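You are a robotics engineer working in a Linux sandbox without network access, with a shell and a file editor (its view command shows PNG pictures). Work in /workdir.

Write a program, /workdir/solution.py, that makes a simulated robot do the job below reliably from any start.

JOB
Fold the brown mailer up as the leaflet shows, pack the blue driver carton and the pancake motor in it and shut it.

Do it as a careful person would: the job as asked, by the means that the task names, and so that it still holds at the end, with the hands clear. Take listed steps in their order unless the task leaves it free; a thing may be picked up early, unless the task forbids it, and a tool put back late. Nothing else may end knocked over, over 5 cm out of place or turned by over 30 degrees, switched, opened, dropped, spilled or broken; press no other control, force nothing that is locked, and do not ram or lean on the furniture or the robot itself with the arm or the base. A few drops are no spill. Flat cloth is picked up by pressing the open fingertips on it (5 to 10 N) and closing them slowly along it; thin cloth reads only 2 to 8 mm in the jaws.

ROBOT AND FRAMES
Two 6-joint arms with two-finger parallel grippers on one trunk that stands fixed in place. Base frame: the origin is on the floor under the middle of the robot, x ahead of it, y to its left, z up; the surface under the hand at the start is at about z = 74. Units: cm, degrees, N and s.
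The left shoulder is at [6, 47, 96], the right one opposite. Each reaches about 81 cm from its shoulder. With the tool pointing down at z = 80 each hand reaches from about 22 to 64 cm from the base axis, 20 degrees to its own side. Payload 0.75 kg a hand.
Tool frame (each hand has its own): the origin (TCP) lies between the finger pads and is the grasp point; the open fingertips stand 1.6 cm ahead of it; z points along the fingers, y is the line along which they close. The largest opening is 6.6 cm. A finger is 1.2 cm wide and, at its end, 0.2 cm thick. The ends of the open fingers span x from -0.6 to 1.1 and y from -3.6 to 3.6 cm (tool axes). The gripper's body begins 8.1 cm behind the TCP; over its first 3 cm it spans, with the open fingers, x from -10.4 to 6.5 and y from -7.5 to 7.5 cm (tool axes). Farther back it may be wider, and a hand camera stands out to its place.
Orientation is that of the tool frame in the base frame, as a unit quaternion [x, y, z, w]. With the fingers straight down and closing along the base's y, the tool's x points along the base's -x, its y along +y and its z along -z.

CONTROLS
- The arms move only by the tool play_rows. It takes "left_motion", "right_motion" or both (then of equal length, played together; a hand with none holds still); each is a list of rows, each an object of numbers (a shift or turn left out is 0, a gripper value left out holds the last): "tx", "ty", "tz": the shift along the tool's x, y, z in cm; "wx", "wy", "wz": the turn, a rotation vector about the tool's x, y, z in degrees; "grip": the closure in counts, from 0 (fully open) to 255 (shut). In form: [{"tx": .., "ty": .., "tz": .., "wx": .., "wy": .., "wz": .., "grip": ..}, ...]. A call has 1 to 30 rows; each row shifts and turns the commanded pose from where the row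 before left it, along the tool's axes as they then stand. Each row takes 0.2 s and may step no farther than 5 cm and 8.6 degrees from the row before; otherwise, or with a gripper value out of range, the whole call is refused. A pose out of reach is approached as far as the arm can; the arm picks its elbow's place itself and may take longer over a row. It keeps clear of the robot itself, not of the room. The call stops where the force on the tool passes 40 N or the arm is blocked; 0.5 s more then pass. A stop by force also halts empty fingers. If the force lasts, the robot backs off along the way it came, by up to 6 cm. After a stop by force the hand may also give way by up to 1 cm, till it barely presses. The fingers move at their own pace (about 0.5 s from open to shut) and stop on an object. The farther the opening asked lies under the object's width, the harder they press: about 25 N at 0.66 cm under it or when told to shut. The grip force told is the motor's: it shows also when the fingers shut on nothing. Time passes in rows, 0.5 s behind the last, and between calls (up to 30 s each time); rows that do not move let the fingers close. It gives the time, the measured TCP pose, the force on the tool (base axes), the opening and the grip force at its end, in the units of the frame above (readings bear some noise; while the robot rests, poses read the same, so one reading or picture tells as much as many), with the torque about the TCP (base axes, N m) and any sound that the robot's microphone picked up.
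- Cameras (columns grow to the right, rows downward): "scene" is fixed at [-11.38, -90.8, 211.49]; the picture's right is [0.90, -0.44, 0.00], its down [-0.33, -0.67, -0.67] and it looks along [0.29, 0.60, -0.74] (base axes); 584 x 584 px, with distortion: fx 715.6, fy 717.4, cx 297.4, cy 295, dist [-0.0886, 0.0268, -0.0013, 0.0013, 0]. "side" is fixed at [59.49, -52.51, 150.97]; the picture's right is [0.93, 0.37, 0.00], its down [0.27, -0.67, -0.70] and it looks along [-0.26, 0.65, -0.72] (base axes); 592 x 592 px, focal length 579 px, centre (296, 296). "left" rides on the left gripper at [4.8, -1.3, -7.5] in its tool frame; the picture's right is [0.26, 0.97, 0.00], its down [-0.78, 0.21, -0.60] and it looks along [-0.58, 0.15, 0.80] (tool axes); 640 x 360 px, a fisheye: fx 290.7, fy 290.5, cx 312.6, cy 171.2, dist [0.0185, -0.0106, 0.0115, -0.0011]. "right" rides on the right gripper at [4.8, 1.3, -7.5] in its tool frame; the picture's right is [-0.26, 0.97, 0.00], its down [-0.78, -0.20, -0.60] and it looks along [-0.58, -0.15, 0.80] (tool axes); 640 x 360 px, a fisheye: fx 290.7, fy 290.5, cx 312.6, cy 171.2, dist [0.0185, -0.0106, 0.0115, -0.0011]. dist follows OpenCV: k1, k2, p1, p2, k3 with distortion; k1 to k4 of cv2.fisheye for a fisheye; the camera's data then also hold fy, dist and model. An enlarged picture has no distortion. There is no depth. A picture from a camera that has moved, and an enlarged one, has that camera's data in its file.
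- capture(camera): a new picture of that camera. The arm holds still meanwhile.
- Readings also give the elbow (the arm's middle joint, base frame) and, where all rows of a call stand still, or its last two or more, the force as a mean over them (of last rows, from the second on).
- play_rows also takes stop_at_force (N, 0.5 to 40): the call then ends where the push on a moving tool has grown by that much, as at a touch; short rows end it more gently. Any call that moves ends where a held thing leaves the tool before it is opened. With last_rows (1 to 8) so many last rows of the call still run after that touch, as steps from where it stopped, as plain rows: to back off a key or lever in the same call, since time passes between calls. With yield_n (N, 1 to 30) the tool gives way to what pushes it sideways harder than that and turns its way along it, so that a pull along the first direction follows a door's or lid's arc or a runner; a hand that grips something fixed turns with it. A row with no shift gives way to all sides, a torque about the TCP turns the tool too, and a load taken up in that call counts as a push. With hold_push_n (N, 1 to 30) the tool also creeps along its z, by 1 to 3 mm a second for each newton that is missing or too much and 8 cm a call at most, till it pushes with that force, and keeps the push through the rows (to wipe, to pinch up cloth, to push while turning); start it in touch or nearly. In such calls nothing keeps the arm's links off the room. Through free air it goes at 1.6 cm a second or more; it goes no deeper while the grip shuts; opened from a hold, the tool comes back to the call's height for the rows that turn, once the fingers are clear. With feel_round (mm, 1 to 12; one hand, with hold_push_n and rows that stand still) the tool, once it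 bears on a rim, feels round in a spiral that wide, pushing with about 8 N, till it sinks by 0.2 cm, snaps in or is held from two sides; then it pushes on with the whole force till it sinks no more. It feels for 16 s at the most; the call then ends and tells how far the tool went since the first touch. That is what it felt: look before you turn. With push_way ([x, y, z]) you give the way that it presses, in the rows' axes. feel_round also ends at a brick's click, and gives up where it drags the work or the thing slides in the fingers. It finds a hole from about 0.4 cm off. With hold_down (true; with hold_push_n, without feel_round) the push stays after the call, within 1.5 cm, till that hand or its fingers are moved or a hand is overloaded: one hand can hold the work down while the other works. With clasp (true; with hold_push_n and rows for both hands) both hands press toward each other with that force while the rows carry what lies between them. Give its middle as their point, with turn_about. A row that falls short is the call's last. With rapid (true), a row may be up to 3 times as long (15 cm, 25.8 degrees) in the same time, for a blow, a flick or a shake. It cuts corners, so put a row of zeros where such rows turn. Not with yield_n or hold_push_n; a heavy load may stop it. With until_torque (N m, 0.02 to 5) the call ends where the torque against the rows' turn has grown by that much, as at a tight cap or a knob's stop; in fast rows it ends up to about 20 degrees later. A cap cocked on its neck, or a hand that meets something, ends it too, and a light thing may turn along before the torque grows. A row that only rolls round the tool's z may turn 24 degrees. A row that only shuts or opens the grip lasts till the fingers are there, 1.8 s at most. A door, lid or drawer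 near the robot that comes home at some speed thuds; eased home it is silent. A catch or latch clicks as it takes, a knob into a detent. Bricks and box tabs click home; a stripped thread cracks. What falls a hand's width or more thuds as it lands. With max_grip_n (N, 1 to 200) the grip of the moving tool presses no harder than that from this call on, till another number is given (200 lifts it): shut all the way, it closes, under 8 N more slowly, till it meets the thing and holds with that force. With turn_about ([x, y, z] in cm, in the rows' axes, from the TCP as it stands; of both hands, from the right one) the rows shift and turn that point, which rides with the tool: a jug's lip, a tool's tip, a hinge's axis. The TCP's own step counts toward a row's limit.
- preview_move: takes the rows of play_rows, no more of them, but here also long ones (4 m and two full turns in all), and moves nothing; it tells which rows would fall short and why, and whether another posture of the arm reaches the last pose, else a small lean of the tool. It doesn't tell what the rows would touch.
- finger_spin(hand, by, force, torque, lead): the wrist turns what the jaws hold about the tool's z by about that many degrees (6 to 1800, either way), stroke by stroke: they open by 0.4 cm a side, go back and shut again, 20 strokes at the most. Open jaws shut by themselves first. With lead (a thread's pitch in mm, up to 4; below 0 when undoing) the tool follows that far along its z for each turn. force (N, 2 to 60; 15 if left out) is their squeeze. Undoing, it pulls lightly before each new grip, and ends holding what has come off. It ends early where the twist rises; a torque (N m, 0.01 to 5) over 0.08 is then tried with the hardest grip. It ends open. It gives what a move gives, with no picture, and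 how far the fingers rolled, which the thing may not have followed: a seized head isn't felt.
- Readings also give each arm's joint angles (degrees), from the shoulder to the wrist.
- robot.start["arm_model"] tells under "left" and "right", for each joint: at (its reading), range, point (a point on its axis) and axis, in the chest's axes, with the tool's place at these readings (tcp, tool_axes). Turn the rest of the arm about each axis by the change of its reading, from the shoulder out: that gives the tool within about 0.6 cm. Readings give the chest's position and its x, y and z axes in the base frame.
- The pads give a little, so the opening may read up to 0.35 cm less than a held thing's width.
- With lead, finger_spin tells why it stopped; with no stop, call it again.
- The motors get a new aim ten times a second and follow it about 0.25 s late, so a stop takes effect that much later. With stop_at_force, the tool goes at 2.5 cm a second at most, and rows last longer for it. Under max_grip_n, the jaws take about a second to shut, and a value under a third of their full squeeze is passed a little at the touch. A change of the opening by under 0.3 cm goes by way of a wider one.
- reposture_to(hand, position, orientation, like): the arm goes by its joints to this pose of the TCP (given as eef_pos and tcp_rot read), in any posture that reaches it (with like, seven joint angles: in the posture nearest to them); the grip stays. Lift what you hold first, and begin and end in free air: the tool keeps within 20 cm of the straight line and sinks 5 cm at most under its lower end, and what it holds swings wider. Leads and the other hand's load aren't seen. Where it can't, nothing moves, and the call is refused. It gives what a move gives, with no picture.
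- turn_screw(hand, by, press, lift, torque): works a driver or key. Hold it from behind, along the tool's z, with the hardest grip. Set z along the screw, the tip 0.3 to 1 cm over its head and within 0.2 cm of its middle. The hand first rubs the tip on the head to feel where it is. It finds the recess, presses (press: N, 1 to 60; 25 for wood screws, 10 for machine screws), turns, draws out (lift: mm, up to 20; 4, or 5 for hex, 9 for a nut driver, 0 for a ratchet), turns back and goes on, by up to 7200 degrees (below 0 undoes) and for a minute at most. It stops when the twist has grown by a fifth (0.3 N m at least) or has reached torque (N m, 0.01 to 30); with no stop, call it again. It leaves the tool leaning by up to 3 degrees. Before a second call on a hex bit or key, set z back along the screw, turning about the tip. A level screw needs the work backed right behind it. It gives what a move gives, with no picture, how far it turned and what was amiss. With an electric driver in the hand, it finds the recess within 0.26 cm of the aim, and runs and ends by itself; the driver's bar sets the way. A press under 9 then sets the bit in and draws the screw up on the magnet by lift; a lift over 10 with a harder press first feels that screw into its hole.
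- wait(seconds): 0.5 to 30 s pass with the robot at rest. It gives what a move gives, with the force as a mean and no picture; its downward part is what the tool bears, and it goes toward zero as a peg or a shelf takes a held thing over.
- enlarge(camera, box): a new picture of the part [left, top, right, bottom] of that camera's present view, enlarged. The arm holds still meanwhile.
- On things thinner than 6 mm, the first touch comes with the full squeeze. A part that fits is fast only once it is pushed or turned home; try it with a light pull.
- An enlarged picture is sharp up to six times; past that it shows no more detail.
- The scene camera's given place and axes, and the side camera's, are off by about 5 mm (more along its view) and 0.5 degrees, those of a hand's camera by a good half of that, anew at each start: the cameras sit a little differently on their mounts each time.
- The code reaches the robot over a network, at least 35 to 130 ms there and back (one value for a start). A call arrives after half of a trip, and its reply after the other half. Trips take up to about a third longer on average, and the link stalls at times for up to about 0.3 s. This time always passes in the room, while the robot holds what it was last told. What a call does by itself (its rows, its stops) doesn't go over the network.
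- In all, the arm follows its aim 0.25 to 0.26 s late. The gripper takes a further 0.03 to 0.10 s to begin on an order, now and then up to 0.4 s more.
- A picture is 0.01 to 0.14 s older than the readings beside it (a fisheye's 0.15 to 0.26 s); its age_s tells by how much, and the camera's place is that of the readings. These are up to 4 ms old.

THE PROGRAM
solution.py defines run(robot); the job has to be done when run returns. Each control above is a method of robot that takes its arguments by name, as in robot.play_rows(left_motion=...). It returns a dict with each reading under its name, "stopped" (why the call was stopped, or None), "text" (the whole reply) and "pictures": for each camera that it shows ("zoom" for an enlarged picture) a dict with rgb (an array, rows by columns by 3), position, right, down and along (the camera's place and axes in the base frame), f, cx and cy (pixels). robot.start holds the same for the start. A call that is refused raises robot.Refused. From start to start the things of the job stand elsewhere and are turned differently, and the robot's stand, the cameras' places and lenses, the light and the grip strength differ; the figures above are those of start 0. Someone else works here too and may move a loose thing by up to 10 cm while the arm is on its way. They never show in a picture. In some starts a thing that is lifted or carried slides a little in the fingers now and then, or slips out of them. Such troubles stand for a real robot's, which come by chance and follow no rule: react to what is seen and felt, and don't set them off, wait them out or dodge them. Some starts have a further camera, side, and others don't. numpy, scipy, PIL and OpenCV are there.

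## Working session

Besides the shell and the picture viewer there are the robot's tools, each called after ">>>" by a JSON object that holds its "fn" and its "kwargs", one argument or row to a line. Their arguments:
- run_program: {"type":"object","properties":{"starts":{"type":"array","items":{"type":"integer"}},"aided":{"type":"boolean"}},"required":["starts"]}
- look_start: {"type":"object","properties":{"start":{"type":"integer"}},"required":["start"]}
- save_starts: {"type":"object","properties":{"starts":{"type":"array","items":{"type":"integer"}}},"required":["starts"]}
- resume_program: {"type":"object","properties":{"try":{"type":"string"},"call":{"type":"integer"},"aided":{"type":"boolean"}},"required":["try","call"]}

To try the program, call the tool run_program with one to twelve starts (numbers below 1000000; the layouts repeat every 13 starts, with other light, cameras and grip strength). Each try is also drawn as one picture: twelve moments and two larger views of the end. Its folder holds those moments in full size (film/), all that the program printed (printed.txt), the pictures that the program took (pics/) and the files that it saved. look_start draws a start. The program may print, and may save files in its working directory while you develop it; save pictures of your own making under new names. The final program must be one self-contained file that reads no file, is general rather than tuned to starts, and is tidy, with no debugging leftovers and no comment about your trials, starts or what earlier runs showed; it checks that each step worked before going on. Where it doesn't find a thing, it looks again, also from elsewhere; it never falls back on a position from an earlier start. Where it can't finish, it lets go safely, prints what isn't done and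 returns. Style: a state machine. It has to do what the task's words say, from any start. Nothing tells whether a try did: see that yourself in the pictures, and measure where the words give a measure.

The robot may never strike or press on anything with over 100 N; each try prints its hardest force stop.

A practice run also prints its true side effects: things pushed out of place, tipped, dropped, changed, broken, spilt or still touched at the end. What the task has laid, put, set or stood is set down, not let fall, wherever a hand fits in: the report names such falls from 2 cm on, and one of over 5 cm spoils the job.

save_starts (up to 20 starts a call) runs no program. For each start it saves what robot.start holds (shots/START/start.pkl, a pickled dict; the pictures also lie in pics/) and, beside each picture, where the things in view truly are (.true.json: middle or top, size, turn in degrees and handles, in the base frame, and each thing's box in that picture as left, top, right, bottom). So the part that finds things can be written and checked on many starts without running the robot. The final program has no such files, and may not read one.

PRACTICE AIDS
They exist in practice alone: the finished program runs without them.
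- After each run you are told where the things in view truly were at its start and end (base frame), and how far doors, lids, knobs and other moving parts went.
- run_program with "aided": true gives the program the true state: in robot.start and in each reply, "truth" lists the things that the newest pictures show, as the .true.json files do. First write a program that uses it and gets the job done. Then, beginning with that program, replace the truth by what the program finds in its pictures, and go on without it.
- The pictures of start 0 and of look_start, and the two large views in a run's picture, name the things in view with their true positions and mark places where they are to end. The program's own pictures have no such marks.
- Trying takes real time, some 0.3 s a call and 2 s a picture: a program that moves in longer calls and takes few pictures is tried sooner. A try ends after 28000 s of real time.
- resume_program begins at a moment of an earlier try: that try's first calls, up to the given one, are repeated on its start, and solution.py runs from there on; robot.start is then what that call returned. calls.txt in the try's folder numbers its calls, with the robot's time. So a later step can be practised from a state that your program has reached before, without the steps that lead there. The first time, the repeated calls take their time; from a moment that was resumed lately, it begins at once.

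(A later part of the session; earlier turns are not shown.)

View /workdir/pics/a.png

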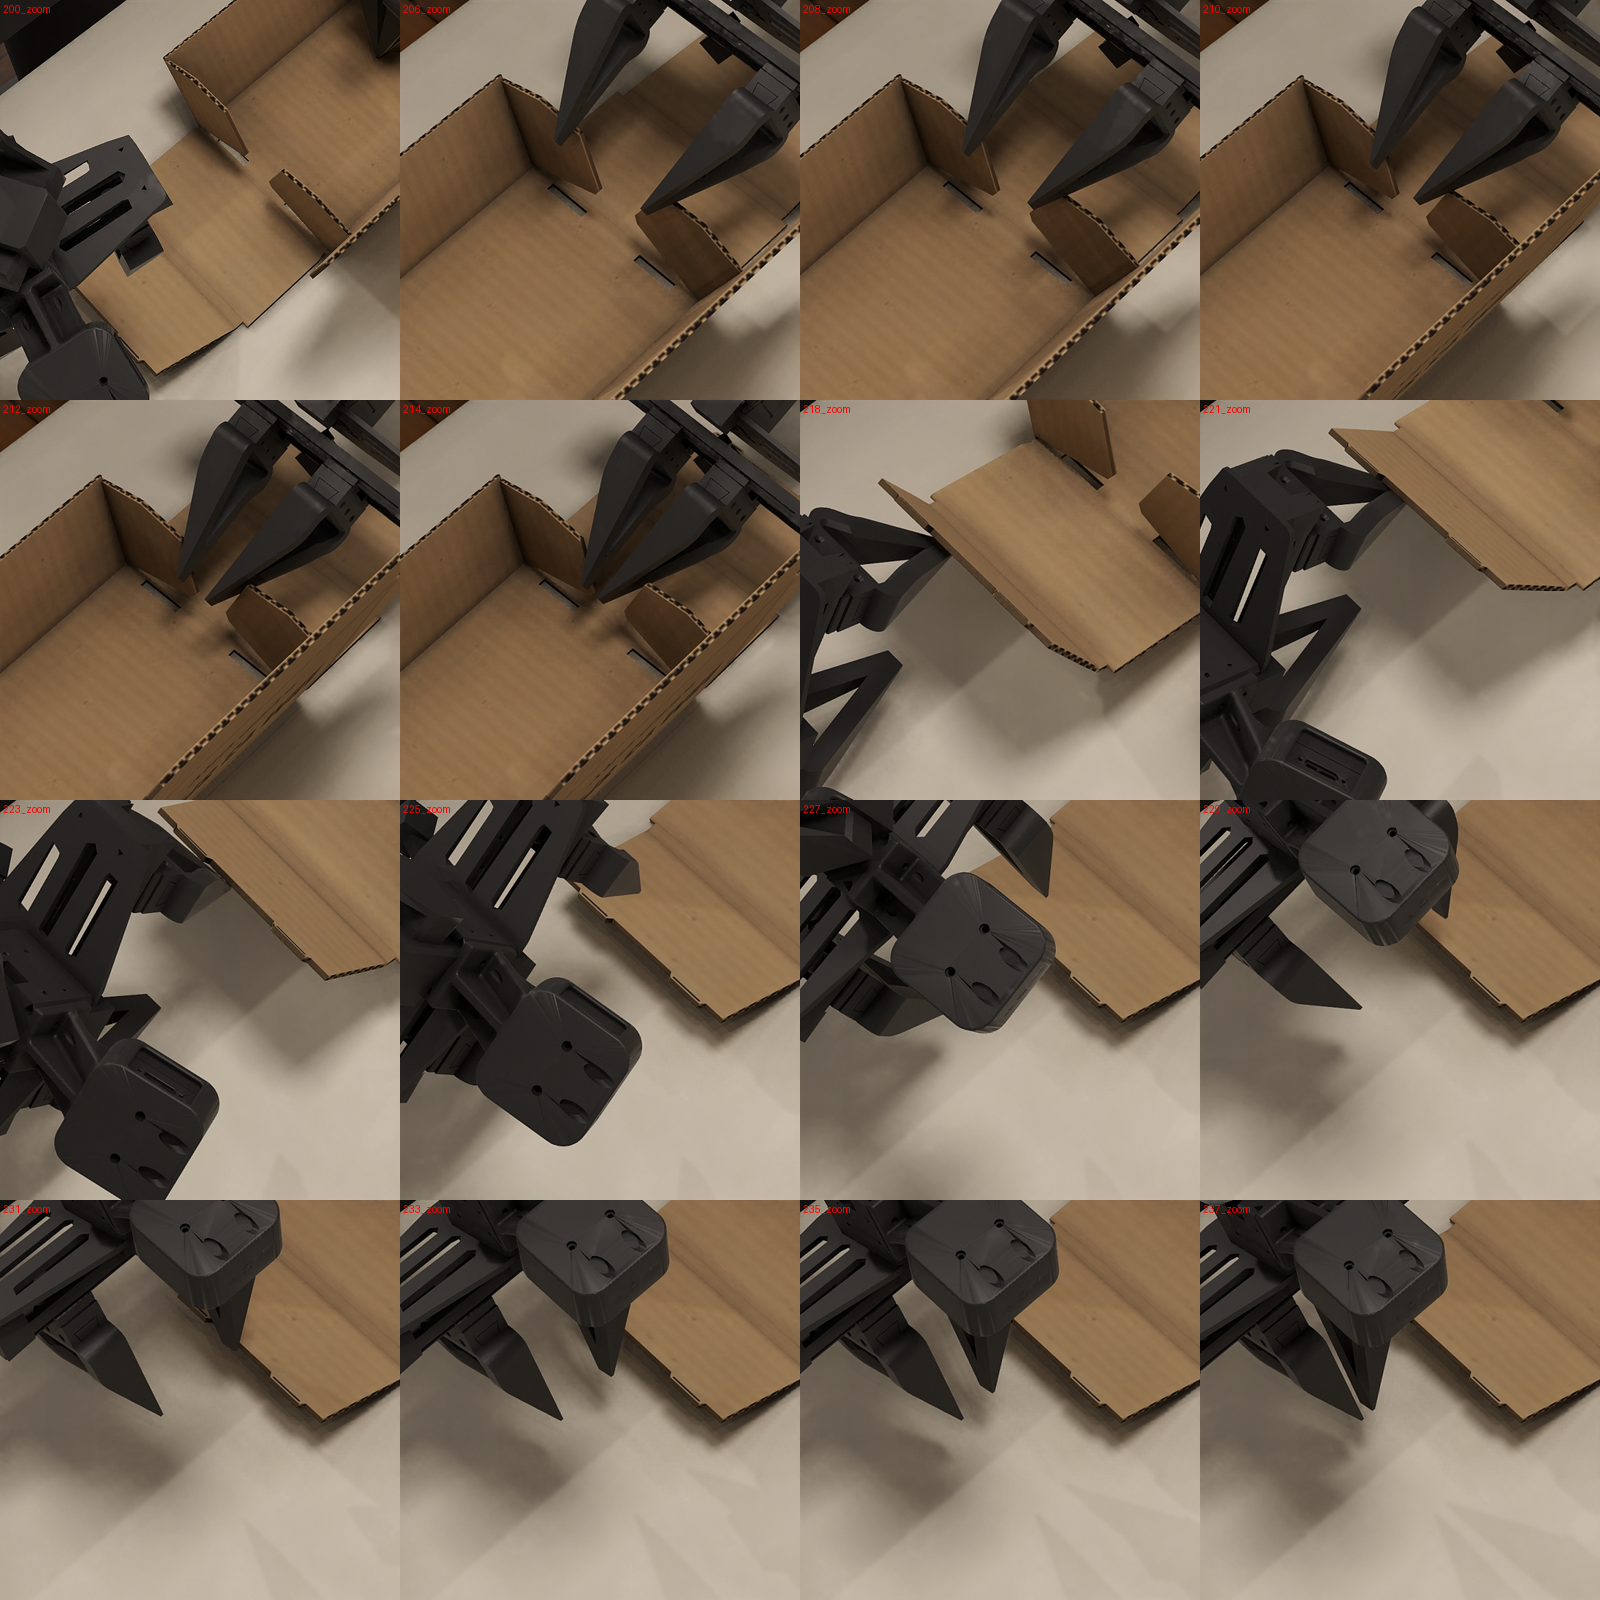

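```bash
cd /workdir && ls src dev runs | head -120 && cat src/00_head.py src/10_arm.py src/20_mailer.py
```

```text
dev:
L.py
L2.py
b.sh
cal_all.pkl
calfix.py
cam.py
dbg.py
e1.py
e10.py
e2.py
e3.py
e4.py
e5.py
e6.py
e7.py
e8.py
e9.py
geo.py
kin.py
lib0.py
lib1.py
m.py
mock.py
model.py
o.sh
ov.py
proj.py
r.py
s1.py
t1.py
t2.py
t3.py
t4.py
t5.py

runs:
002_start5
003_start5
004_start6
005_start6
005_start7
006_start7
007_start7
008_start7
009_start7
010_start7
011_start7
012_start7
013_start7
014_start7
015_start7
016_start7
017_start7
018_start7
019_start7
020_start7
021_start7
022_start7
023_start7
024_start7
025_start7
026_start7
027_start7
028_start7
029_start7
030_start7
031_start7
032_start7
033_start7
034_start7
035_start7
036_start7
037_start7
038_start7
039_start7
040_start7
041_start7
042_start7
043_start7
044_start7
045_start7
046_start7
047_start7
048_start7
049_start7
050_start7
051_start7
052_start7
053_start7
054_start7
055_start7
056_start7
057_start7
058_start7
059_start7

src:
00_head.py
10_arm.py
20_mailer.py
40_job.py
from collections import namedtuple

import cv2
import numpy as np
from scipy.spatial.transform import Rotation

TABLE = 74.0
HANDS = ("left", "right")
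SIGN = {"left": 1, "right": -1}
OPEN, SHUT = 0, 255


class Trouble(Exception):
    """A step did not work out."""


# ---------------------------------------------------------------- geometry

def vec(*a):
    return np.array(a, float)


def unit(v):
    v = np.asarray(v, float)
    return v / np.linalg.norm(v)


def turn(v):
    """Rotation matrix of a rotation vector in degrees."""
    return cv2.Rodrigues(np.radians(np.asarray(v, float)))[0]


def turn_of(R):
    return np.degrees(Rotation.from_matrix(R).as_rotvec())


def rx(a):
    return turn((a, 0, 0))


def ry(a):
    return turn((0, a, 0))


def rz(a):
    return turn((0, 0, a))


def cos(a):
    return np.cos(np.radians(a))


def sin(a):
    return np.sin(np.radians(a))


def wrap(a):
    return (a + 180) % 360 - 180


def skew(v):
    return np.array([[0, -v[2], v[1]], [v[2], 0, -v[0]], [-v[1], v[0], 0]])


DOWN = np.diag([-1.0, 1.0, -1.0])
UP = vec(0, 0, 1)


# ---------------------------------------------------------------- the arms

UPPER_ARM, FOREARM, HAND, KINK = 30.594, 30.0, 20.0, 11.31
FINGER_END = 1.6
SOFTNESS = vec(0.7, 0.2, 0.22, 1.2, 0.5, 3.0)  # degrees for each N m
LIMITS = np.array([[-175, -104, 2, -175, -105, -175], [175, 70, 178, 175, 126, 175]], float)


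def shoulder(hand):
    return vec(6, 47 * SIGN[hand], 96)


def links(hand, q):
    """TCP pose, joint axes and points on these axes for joint angles q."""
    m = -SIGN[hand]
    waist = rz(m * q[0])
    fore = waist @ ry(q[1] + q[2])
    rolled = fore @ rz(m * q[3])
    R = rolled @ ry(q[4]) @ rz(m * q[5])
    top = shoulder(hand)
    elbow = top + UPPER_ARM * waist @ vec(sin(q[1] + KINK), 0, cos(q[1] + KINK))
    wrist = elbow + FOREARM * fore[:, 2]
    axes = np.array([m * UP, waist[:, 1], waist[:, 1], m * fore[:, 2], rolled[:, 1], m * R[:, 2]])
    return wrist + HAND * R[:, 2], R, axes, np.array([top, top, elbow, wrist, wrist, wrist])


def forward(hand, q):
    return links(hand, q)[:2]


def inverse(hand, p, R, near=None):
    m = -SIGN[hand]
    w = p - HAND * R[:, 2] - shoulder(hand)
    heading = np.degrees(np.arctan2(w[1], w[0]))
    bend = np.arccos(np.clip((w @ w - UPPER_ARM ** 2 - FOREARM ** 2) / (2 * UPPER_ARM * FOREARM), -1, 1))
    lean = np.arctan2(np.hypot(w[0], w[1]), w[2]) - np.arctan2(FOREARM * np.sin(bend), UPPER_ARM + FOREARM * np.cos(bend))
    lean, bend = np.degrees(lean) - KINK, np.degrees(bend) + KINK
    M = (rz(heading) @ ry(lean + bend)).T @ R
    a, b, c = np.degrees([np.arctan2(M[1, 2], M[0, 2]), np.arccos(np.clip(M[2, 2], -1, 1)), np.arctan2(M[2, 1], -M[2, 0])])
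    if near is None:
        return vec(m * heading, lean, bend, m * a, b, m * c)
    both = [vec(m * heading, lean, bend, m * (a + k), s * b, m * (c + k)) for k, s in ((0, 1), (180, -1))]
    for q in both:
        q[[3, 5]] = near[[3, 5]] + wrap(q[[3, 5]] - near[[3, 5]])
    return min(both, key=lambda q: np.abs(q - near).sum())


def jacobian(hand, q):
    """TCP shift (cm) and turn (degrees) per degree of each joint."""
    p, _, axes, points = links(hand, q)
    return np.vstack([np.radians(np.cross(axes, p - points)).T, axes.T])


def weight(hand, q):
    """Rough torque of gravity on each joint, in N m."""
    _, R, axes, pts = links(hand, q)
    masses = ((0.8, 0.25 * pts[0] + 0.75 * pts[2], 2), (0.9, (pts[2] + pts[3]) / 2, 3), (1.0, pts[3] + 8 * R[:, 2], 5))
    torque = np.zeros(6)
    for kg, at, n in masses:
        torque[:n] -= 0.0981 * kg * np.cross(axes[:n], at - pts[:n])[:, 2]
    return torque


def true_pose(hand, q, cal):
    """Where the tool really is for joint readings q. cal: joint offsets, camera mount, flex, base."""
    p, R = forward(hand, q + joint_error(hand, q, cal))
    Q = turn(cal[18:21])
    return shoulder(hand) + Q @ (p - shoulder(hand)) + cal[15:18], Q @ R


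def joint_error(hand, q, cal):
    return cal[:6] + weight(hand, q) * vec(0, cal[12], cal[13], cal[14], cal[14], 0)


Way = namedtuple("Way", "p R grip push", defaults=(None, np.zeros(3)))


class Arm:
    """One arm: its calibration, and a learnt model of how its soft joints trail their command."""

    def __init__(self, hand, reading):
        self.hand = hand
        self.cal = np.zeros(21)
        self.read(reading)
        self.lag = vec(0.1, 0.17, 0.23, 0.21, 0.27, 0.1, 0.08, 0.055, 0.14, 0.065, 0.45)
        self.cov = np.diag(np.r_[np.zeros(6), np.full(6, 0.06), 0.015, 0.02, 0.02, 0.03, 0.2] ** 2)
        self.way = np.zeros(6)
        self.run = np.zeros(6)
        self.restart(forward(hand, self.q - self.trail(self.q) @ self.lag), 0.5)

    def read(self, reading):
        self.tcp = vec(*reading[self.hand + "_eef_pos"]), Rotation.from_quat(reading[self.hand + "_tcp_rot"]).as_matrix()
        self.q = inverse(self.hand, *self.tcp, vec(*reading[self.hand + "_joint angles"])[[0, 1, 3, 4, 5, 6]])
        self.gap = reading[self.hand + "_finger_gap"]
        self.force = vec(*reading[self.hand + "_wrist_force"])

    @property
    def pose(self):
        return true_pose(self.hand, self.q, self.cal)

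    @property
    def goal(self):
        return Way(*true_pose(self.hand, self.q_goal, self.cal), None, self.push)

    def restart(self, command, doubt):
        """Take up a commanded pose that is known only to within doubt."""
        self.command, self.q_goal, self.push = command, self.q, np.zeros(3)
        self.cov[:6] = 0
        self.cov[:, :6] = 0
        self.cov[:6, :6] = np.eye(6) * doubt ** 2
        self.run[:] = 0

    def joints(self, p, R, near=None):
        """The joint readings at which the tool really has this pose."""
        Q, top = turn(self.cal[18:21]), shoulder(self.hand)
        q = inverse(self.hand, top + Q.T @ (p - self.cal[15:18] - top), Q.T @ R, near)
        return q - joint_error(self.hand, q, self.cal)

    def trail(self, q):
        """Joint lag as a linear function of self.lag: friction, its growth with load, and sag."""
        g = weight(self.hand, q)
        M = np.zeros((6, 11))
        M[:, :6] = -np.diag(self.way)
        M[1, 6], M[2, 7] = -self.way[1] * abs(g[1]), -self.way[2] * abs(g[2])
        M[1, 8], M[2, 9], M[3, 10], M[4, 10] = g[1:5]
        return M

    def row(self, q, push):
        """The row that brings the joints to q in spite of their lag, pushing with this force at the fingertips."""
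        step = q - self.q_goal
        self.way = np.clip(self.way + step / 0.08, -1, 1)
        self.run = np.where(step * self.run < 0, 0, self.run) + step
        self.q_goal, self.push = q, push
        p, R, axes, points = links(self.hand, q)
        wind_up = SOFTNESS * (np.cross(axes, p + FINGER_END * R[:, 2] - points) @ push) / 100
        (p0, R0), (p1, R1) = self.command, forward(self.hand, q - self.trail(q) @ self.lag + wind_up)
        shift, spin = R0.T @ (p1 - p0), turn_of(R0.T @ R1)
        shift, spin = shift / max(1, np.linalg.norm(shift) / 4.95), spin / max(1, np.linalg.norm(spin) / 8.5)
        self.command = p0 + R0 @ shift, R0 @ turn(spin)
        carry = np.eye(17)
        carry[:3, 3:6] = -np.radians(skew(R0 @ shift))
        self.cov = carry @ self.cov @ carry.T
        return dict(zip(("tx", "ty", "tz", "wx", "wy", "wz"), map(float, np.r_[shift, spin])))

    def learn(self):
        """Kalman update of the commanded pose and the lag from a reading taken in free air."""
        q = inverse(self.hand, *self.command, self.q)
        M, J = self.trail(q), jacobian(self.hand, self.q)
        p, R = forward(self.hand, q + M @ self.lag)
        miss = np.r_[self.tcp[0] - p, turn_of(self.tcp[1] @ R.T)]
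        if np.linalg.norm(miss[:3]) > 1:
            self.cov[:6, :6] += np.eye(6)
        H = np.hstack([np.eye(6), J @ M])
        spread = np.where(np.abs(self.run) > 0.3, 0.14, 0.4)
        noise = J @ np.diag(spread ** 2) @ J.T + np.diag(vec(0.02, 0.02, 0.02, 0.08, 0.08, 0.08) ** 2)
        self.cov[:6, :6] += np.eye(6) * 0.02 ** 2
        K = self.cov @ H.T @ np.linalg.inv(H @ self.cov @ H.T + noise)
        x = K @ miss
        self.cov = (np.eye(17) - K @ H) @ self.cov
        self.command = self.command[0] + x[:3], turn(x[3:6]) @ self.command[1]
        self.lag = self.lag + x[6:]

    def leg(self, q, push, end, swing):
        """The joints along the way from q to end, as a function of the share gone, and that way's size."""
        p, R = true_pose(self.hand, q, self.cal)
        shift, spin = end.p - p, turn_of(R.T @ end.R)
        if swing:
            step = self.joints(end.p, end.R) - q

            def along(s, near=None):
                now = q + s * step
                for _ in range(4):
                    now[:3] += np.linalg.solve(jacobian(self.hand, now)[:3, :3], p + s * shift - true_pose(self.hand, now, self.cal)[0])
                return now, push + s * (end.push - push)

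            turns = [forward(self.hand, along(s)[0])[1] for s in np.linspace(0, 1, 6)]
            rate = 5 * max(np.linalg.norm(turn_of(a.T @ b)) for a, b in zip(turns, turns[1:]))
            return along, (np.linalg.norm(shift), max(rate, np.abs(step).max() / 1.5))
        size = max(np.linalg.norm(shift), np.linalg.norm(end.push - push) / 10), np.linalg.norm(spin)
        return lambda s, near: (self.joints(p + s * shift, R @ turn(s * spin), near), push + s * (end.push - push)), size


class Rig:
    """Both arms, moved through waypoints given as true poses."""

    def __init__(self, robot):
        self.robot = robot
        self.arms = {hand: Arm(hand, robot.start) for hand in HANDS}
        self.heard = ""

    def call(self, name, **arguments):
        reply = getattr(self.robot, name)(**arguments)
        if "left_eef_pos" in reply:
            for arm in self.arms.values():
                arm.read(reply)
        self.heard += " ".join(line for line in reply["text"].split("\n") if "click" in line)
        return reply

    def move(self, paths, speed=3.0, free=False, swing=False, rest=0, **options):
        """Play waypoint lists, in step for both hands.

        speed is in cm a row. free: it ends in the air, so the lag can be learnt. swing: the wrist turns by its joints.
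        """
        paths = {hand: path if isinstance(path, list) else [path] for hand, path in paths.items()}
        tracks = {hand: [(self.arms[hand].q_goal, self.arms[hand].push, None)] for hand in paths}
        count = max(map(len, paths.values()))
        for i in range(count):
            ends = {hand: path[min(i, len(path) - 1)] for hand, path in paths.items()}
            legs = {hand: self.arms[hand].leg(*tracks[hand][-1][:2], end, swing) for hand, end in ends.items()}
            length = max(max(cm / speed, degrees / min(7, 2 + 3 * speed)) for _, (cm, degrees) in legs.values())
            shares = list(np.linspace(0, 1, max(1, int(np.ceil(length))) + 1)[1:])
            if free and i == count - 1 and speed > 1 and length > 0.5:
                shares[-1:] = [1 - k / len(shares) for k in (0.35, 0.12, 0)]
            for hand, (along, _) in legs.items():
                for s in shares:
                    tracks[hand].append(along(s, tracks[hand][-1][0]) + (ends[hand].grip,))
        tracks = {hand: track[1:] + track[-1:] * rest for hand, track in tracks.items()}
        for first in range(0, len(next(iter(tracks.values()))), 30):
            motion = {hand + "_motion": [dict(self.arms[hand].row(q, push), **({} if grip is None else {"grip": int(grip)}))
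                                         for q, push, grip in track[first:first + 30]] for hand, track in tracks.items()}
            reply = self.call("play_rows", **motion, **options)
            if reply["stopped"]:
                for arm in self.arms.values():
                    arm.restart(arm.tcp, 1.0)
                raise Trouble(reply["stopped"])
        for hand in paths:
            if "hold_push_n" in options:
                self.arms[hand].cov[:3, :3] += np.eye(3)
            if free:
                self.arms[hand].learn()


# ---------------------------------------------------------------- the mailer
# Its own axes: u runs from the front wall to the lid, v to the left, z up from the table.

CARD = 0.3
Panel = namedtuple("Panel", "parent pivot axis outline")


def cut_blank():
    panels = {}

    def add(name, parent, pivot, axis, outline):
        panels[name] = Panel(parent, vec(*pivot, 0), vec(*axis, 0), np.array(outline, float))

    def both_halves(half):
        return half + [(u, -v) for u, v in half[::-1] if v]

    add("floor", None, (0, 0), (0, 0), both_halves([(-5.9, 9.83), (5.9, 9.83)]))
    add("front", "floor", (-5.9, 0), (0, 1), both_halves([(-5.9, 9.48), (-12.19, 9.48), (-12.19, 1.05), (-11.45, 0.74), (-11.14, 0)]))
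    add("back", "floor", (5.9, 0), (0, -1), both_halves([(5.9, 9.48), (12.23, 9.48)]))
    add("lid", "back", (12.23, 0), (0, -1), both_halves([(12.23, 8.72), (23.65, 8.72)]))
    add("tuck", "lid", (23.65, 0), (0, -1), both_halves([(23.65, 8.27), (27.4, 8.27), (28.4, 8.0), (29.1, 7.3), (29.38, 6.3)]))
    ear = [(6.23, 9.48), (12.03, 9.48), (11.82, 12.55), (10.4, 15.08), (6.65, 15.08), (6.23, 14.62)]
    inner = [(5.68, 16.82), (5.35, 23.0), (4.28, 23.0), (4.1, 23.33), (2.2, 23.33), (2.03, 23.0)]
    wing = [(12.48, 8.72), (23.07, 8.72), (21.15, 14.15), (17.35, 14.15), (15.4, 12.9), (13.8, 11.5), (12.8, 10.05)]
    for side, m in SIGN.items():
        for name, parent, v, outline in (
                ("front ear", "front", 9.48, [(-u, v) for u, v in ear]),
                ("back ear", "back", 9.48, ear),
                ("outer", "floor", 9.83, [(-6.05, 9.83), (6.05, 9.83), (6.05, 16.14), (-6.05, 16.14)]),
                ("top", side + " outer", 16.14, [(-5.68, 16.14), (5.68, 16.14), (5.68, 16.82), (-5.68, 16.82)]),
                ("inner", side + " top", 16.82, inner + [(-u, v) for u, v in inner[::-1]]),
                ("wing", "lid", 8.72, wing)):
            add(side + " " + name, parent, (0, m * v), (m, 0), [(u, m * w) for u, w in outline])
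    return panels


PANELS = cut_blank()
HINGES = list(PANELS)[1:]


class Mailer:
    """The mailer's place on the table and the angles of its creases (0 is flat)."""

    def __init__(self, x, y, yaw, angles=None):
        self.place = vec(x, y, yaw)
        self.angles = {**dict.fromkeys(HINGES, 0.0), **(angles or {})}

    def copy(self, **angles):
        return Mailer(*self.place, {**self.angles, **angles})

    @property
    def axes(self):
        return rz(self.place[2])

    def point(self, u, v, z):
        return vec(*self.place[:2], TABLE) + self.axes @ vec(u, v, z)

    def frames(self):
        """For each panel the turn and shift that take it from the flat blank to where it is."""
        frames = {"floor": (self.axes, self.point(0, 0, CARD / 2))}
        for name in HINGES:
            panel = PANELS[name]
            R, t = frames[panel.parent]
            Q = turn(panel.axis * self.angles[name])
            frames[name] = R @ Q, t + R @ (panel.pivot - Q @ panel.pivot)
        return frames

    def spot(self, name, u, v, z=0, **angles):
        """Where, in the mailer's axes, the point u, v, z of a flat panel has got to, or would with other angles."""
        R, t = Mailer(0, 0, 0, {**self.angles, **{key.replace("_", " "): a for key, a in angles.items()}}).frames()[name]
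        return R @ vec(u, v, z) + t - TABLE * UP
```

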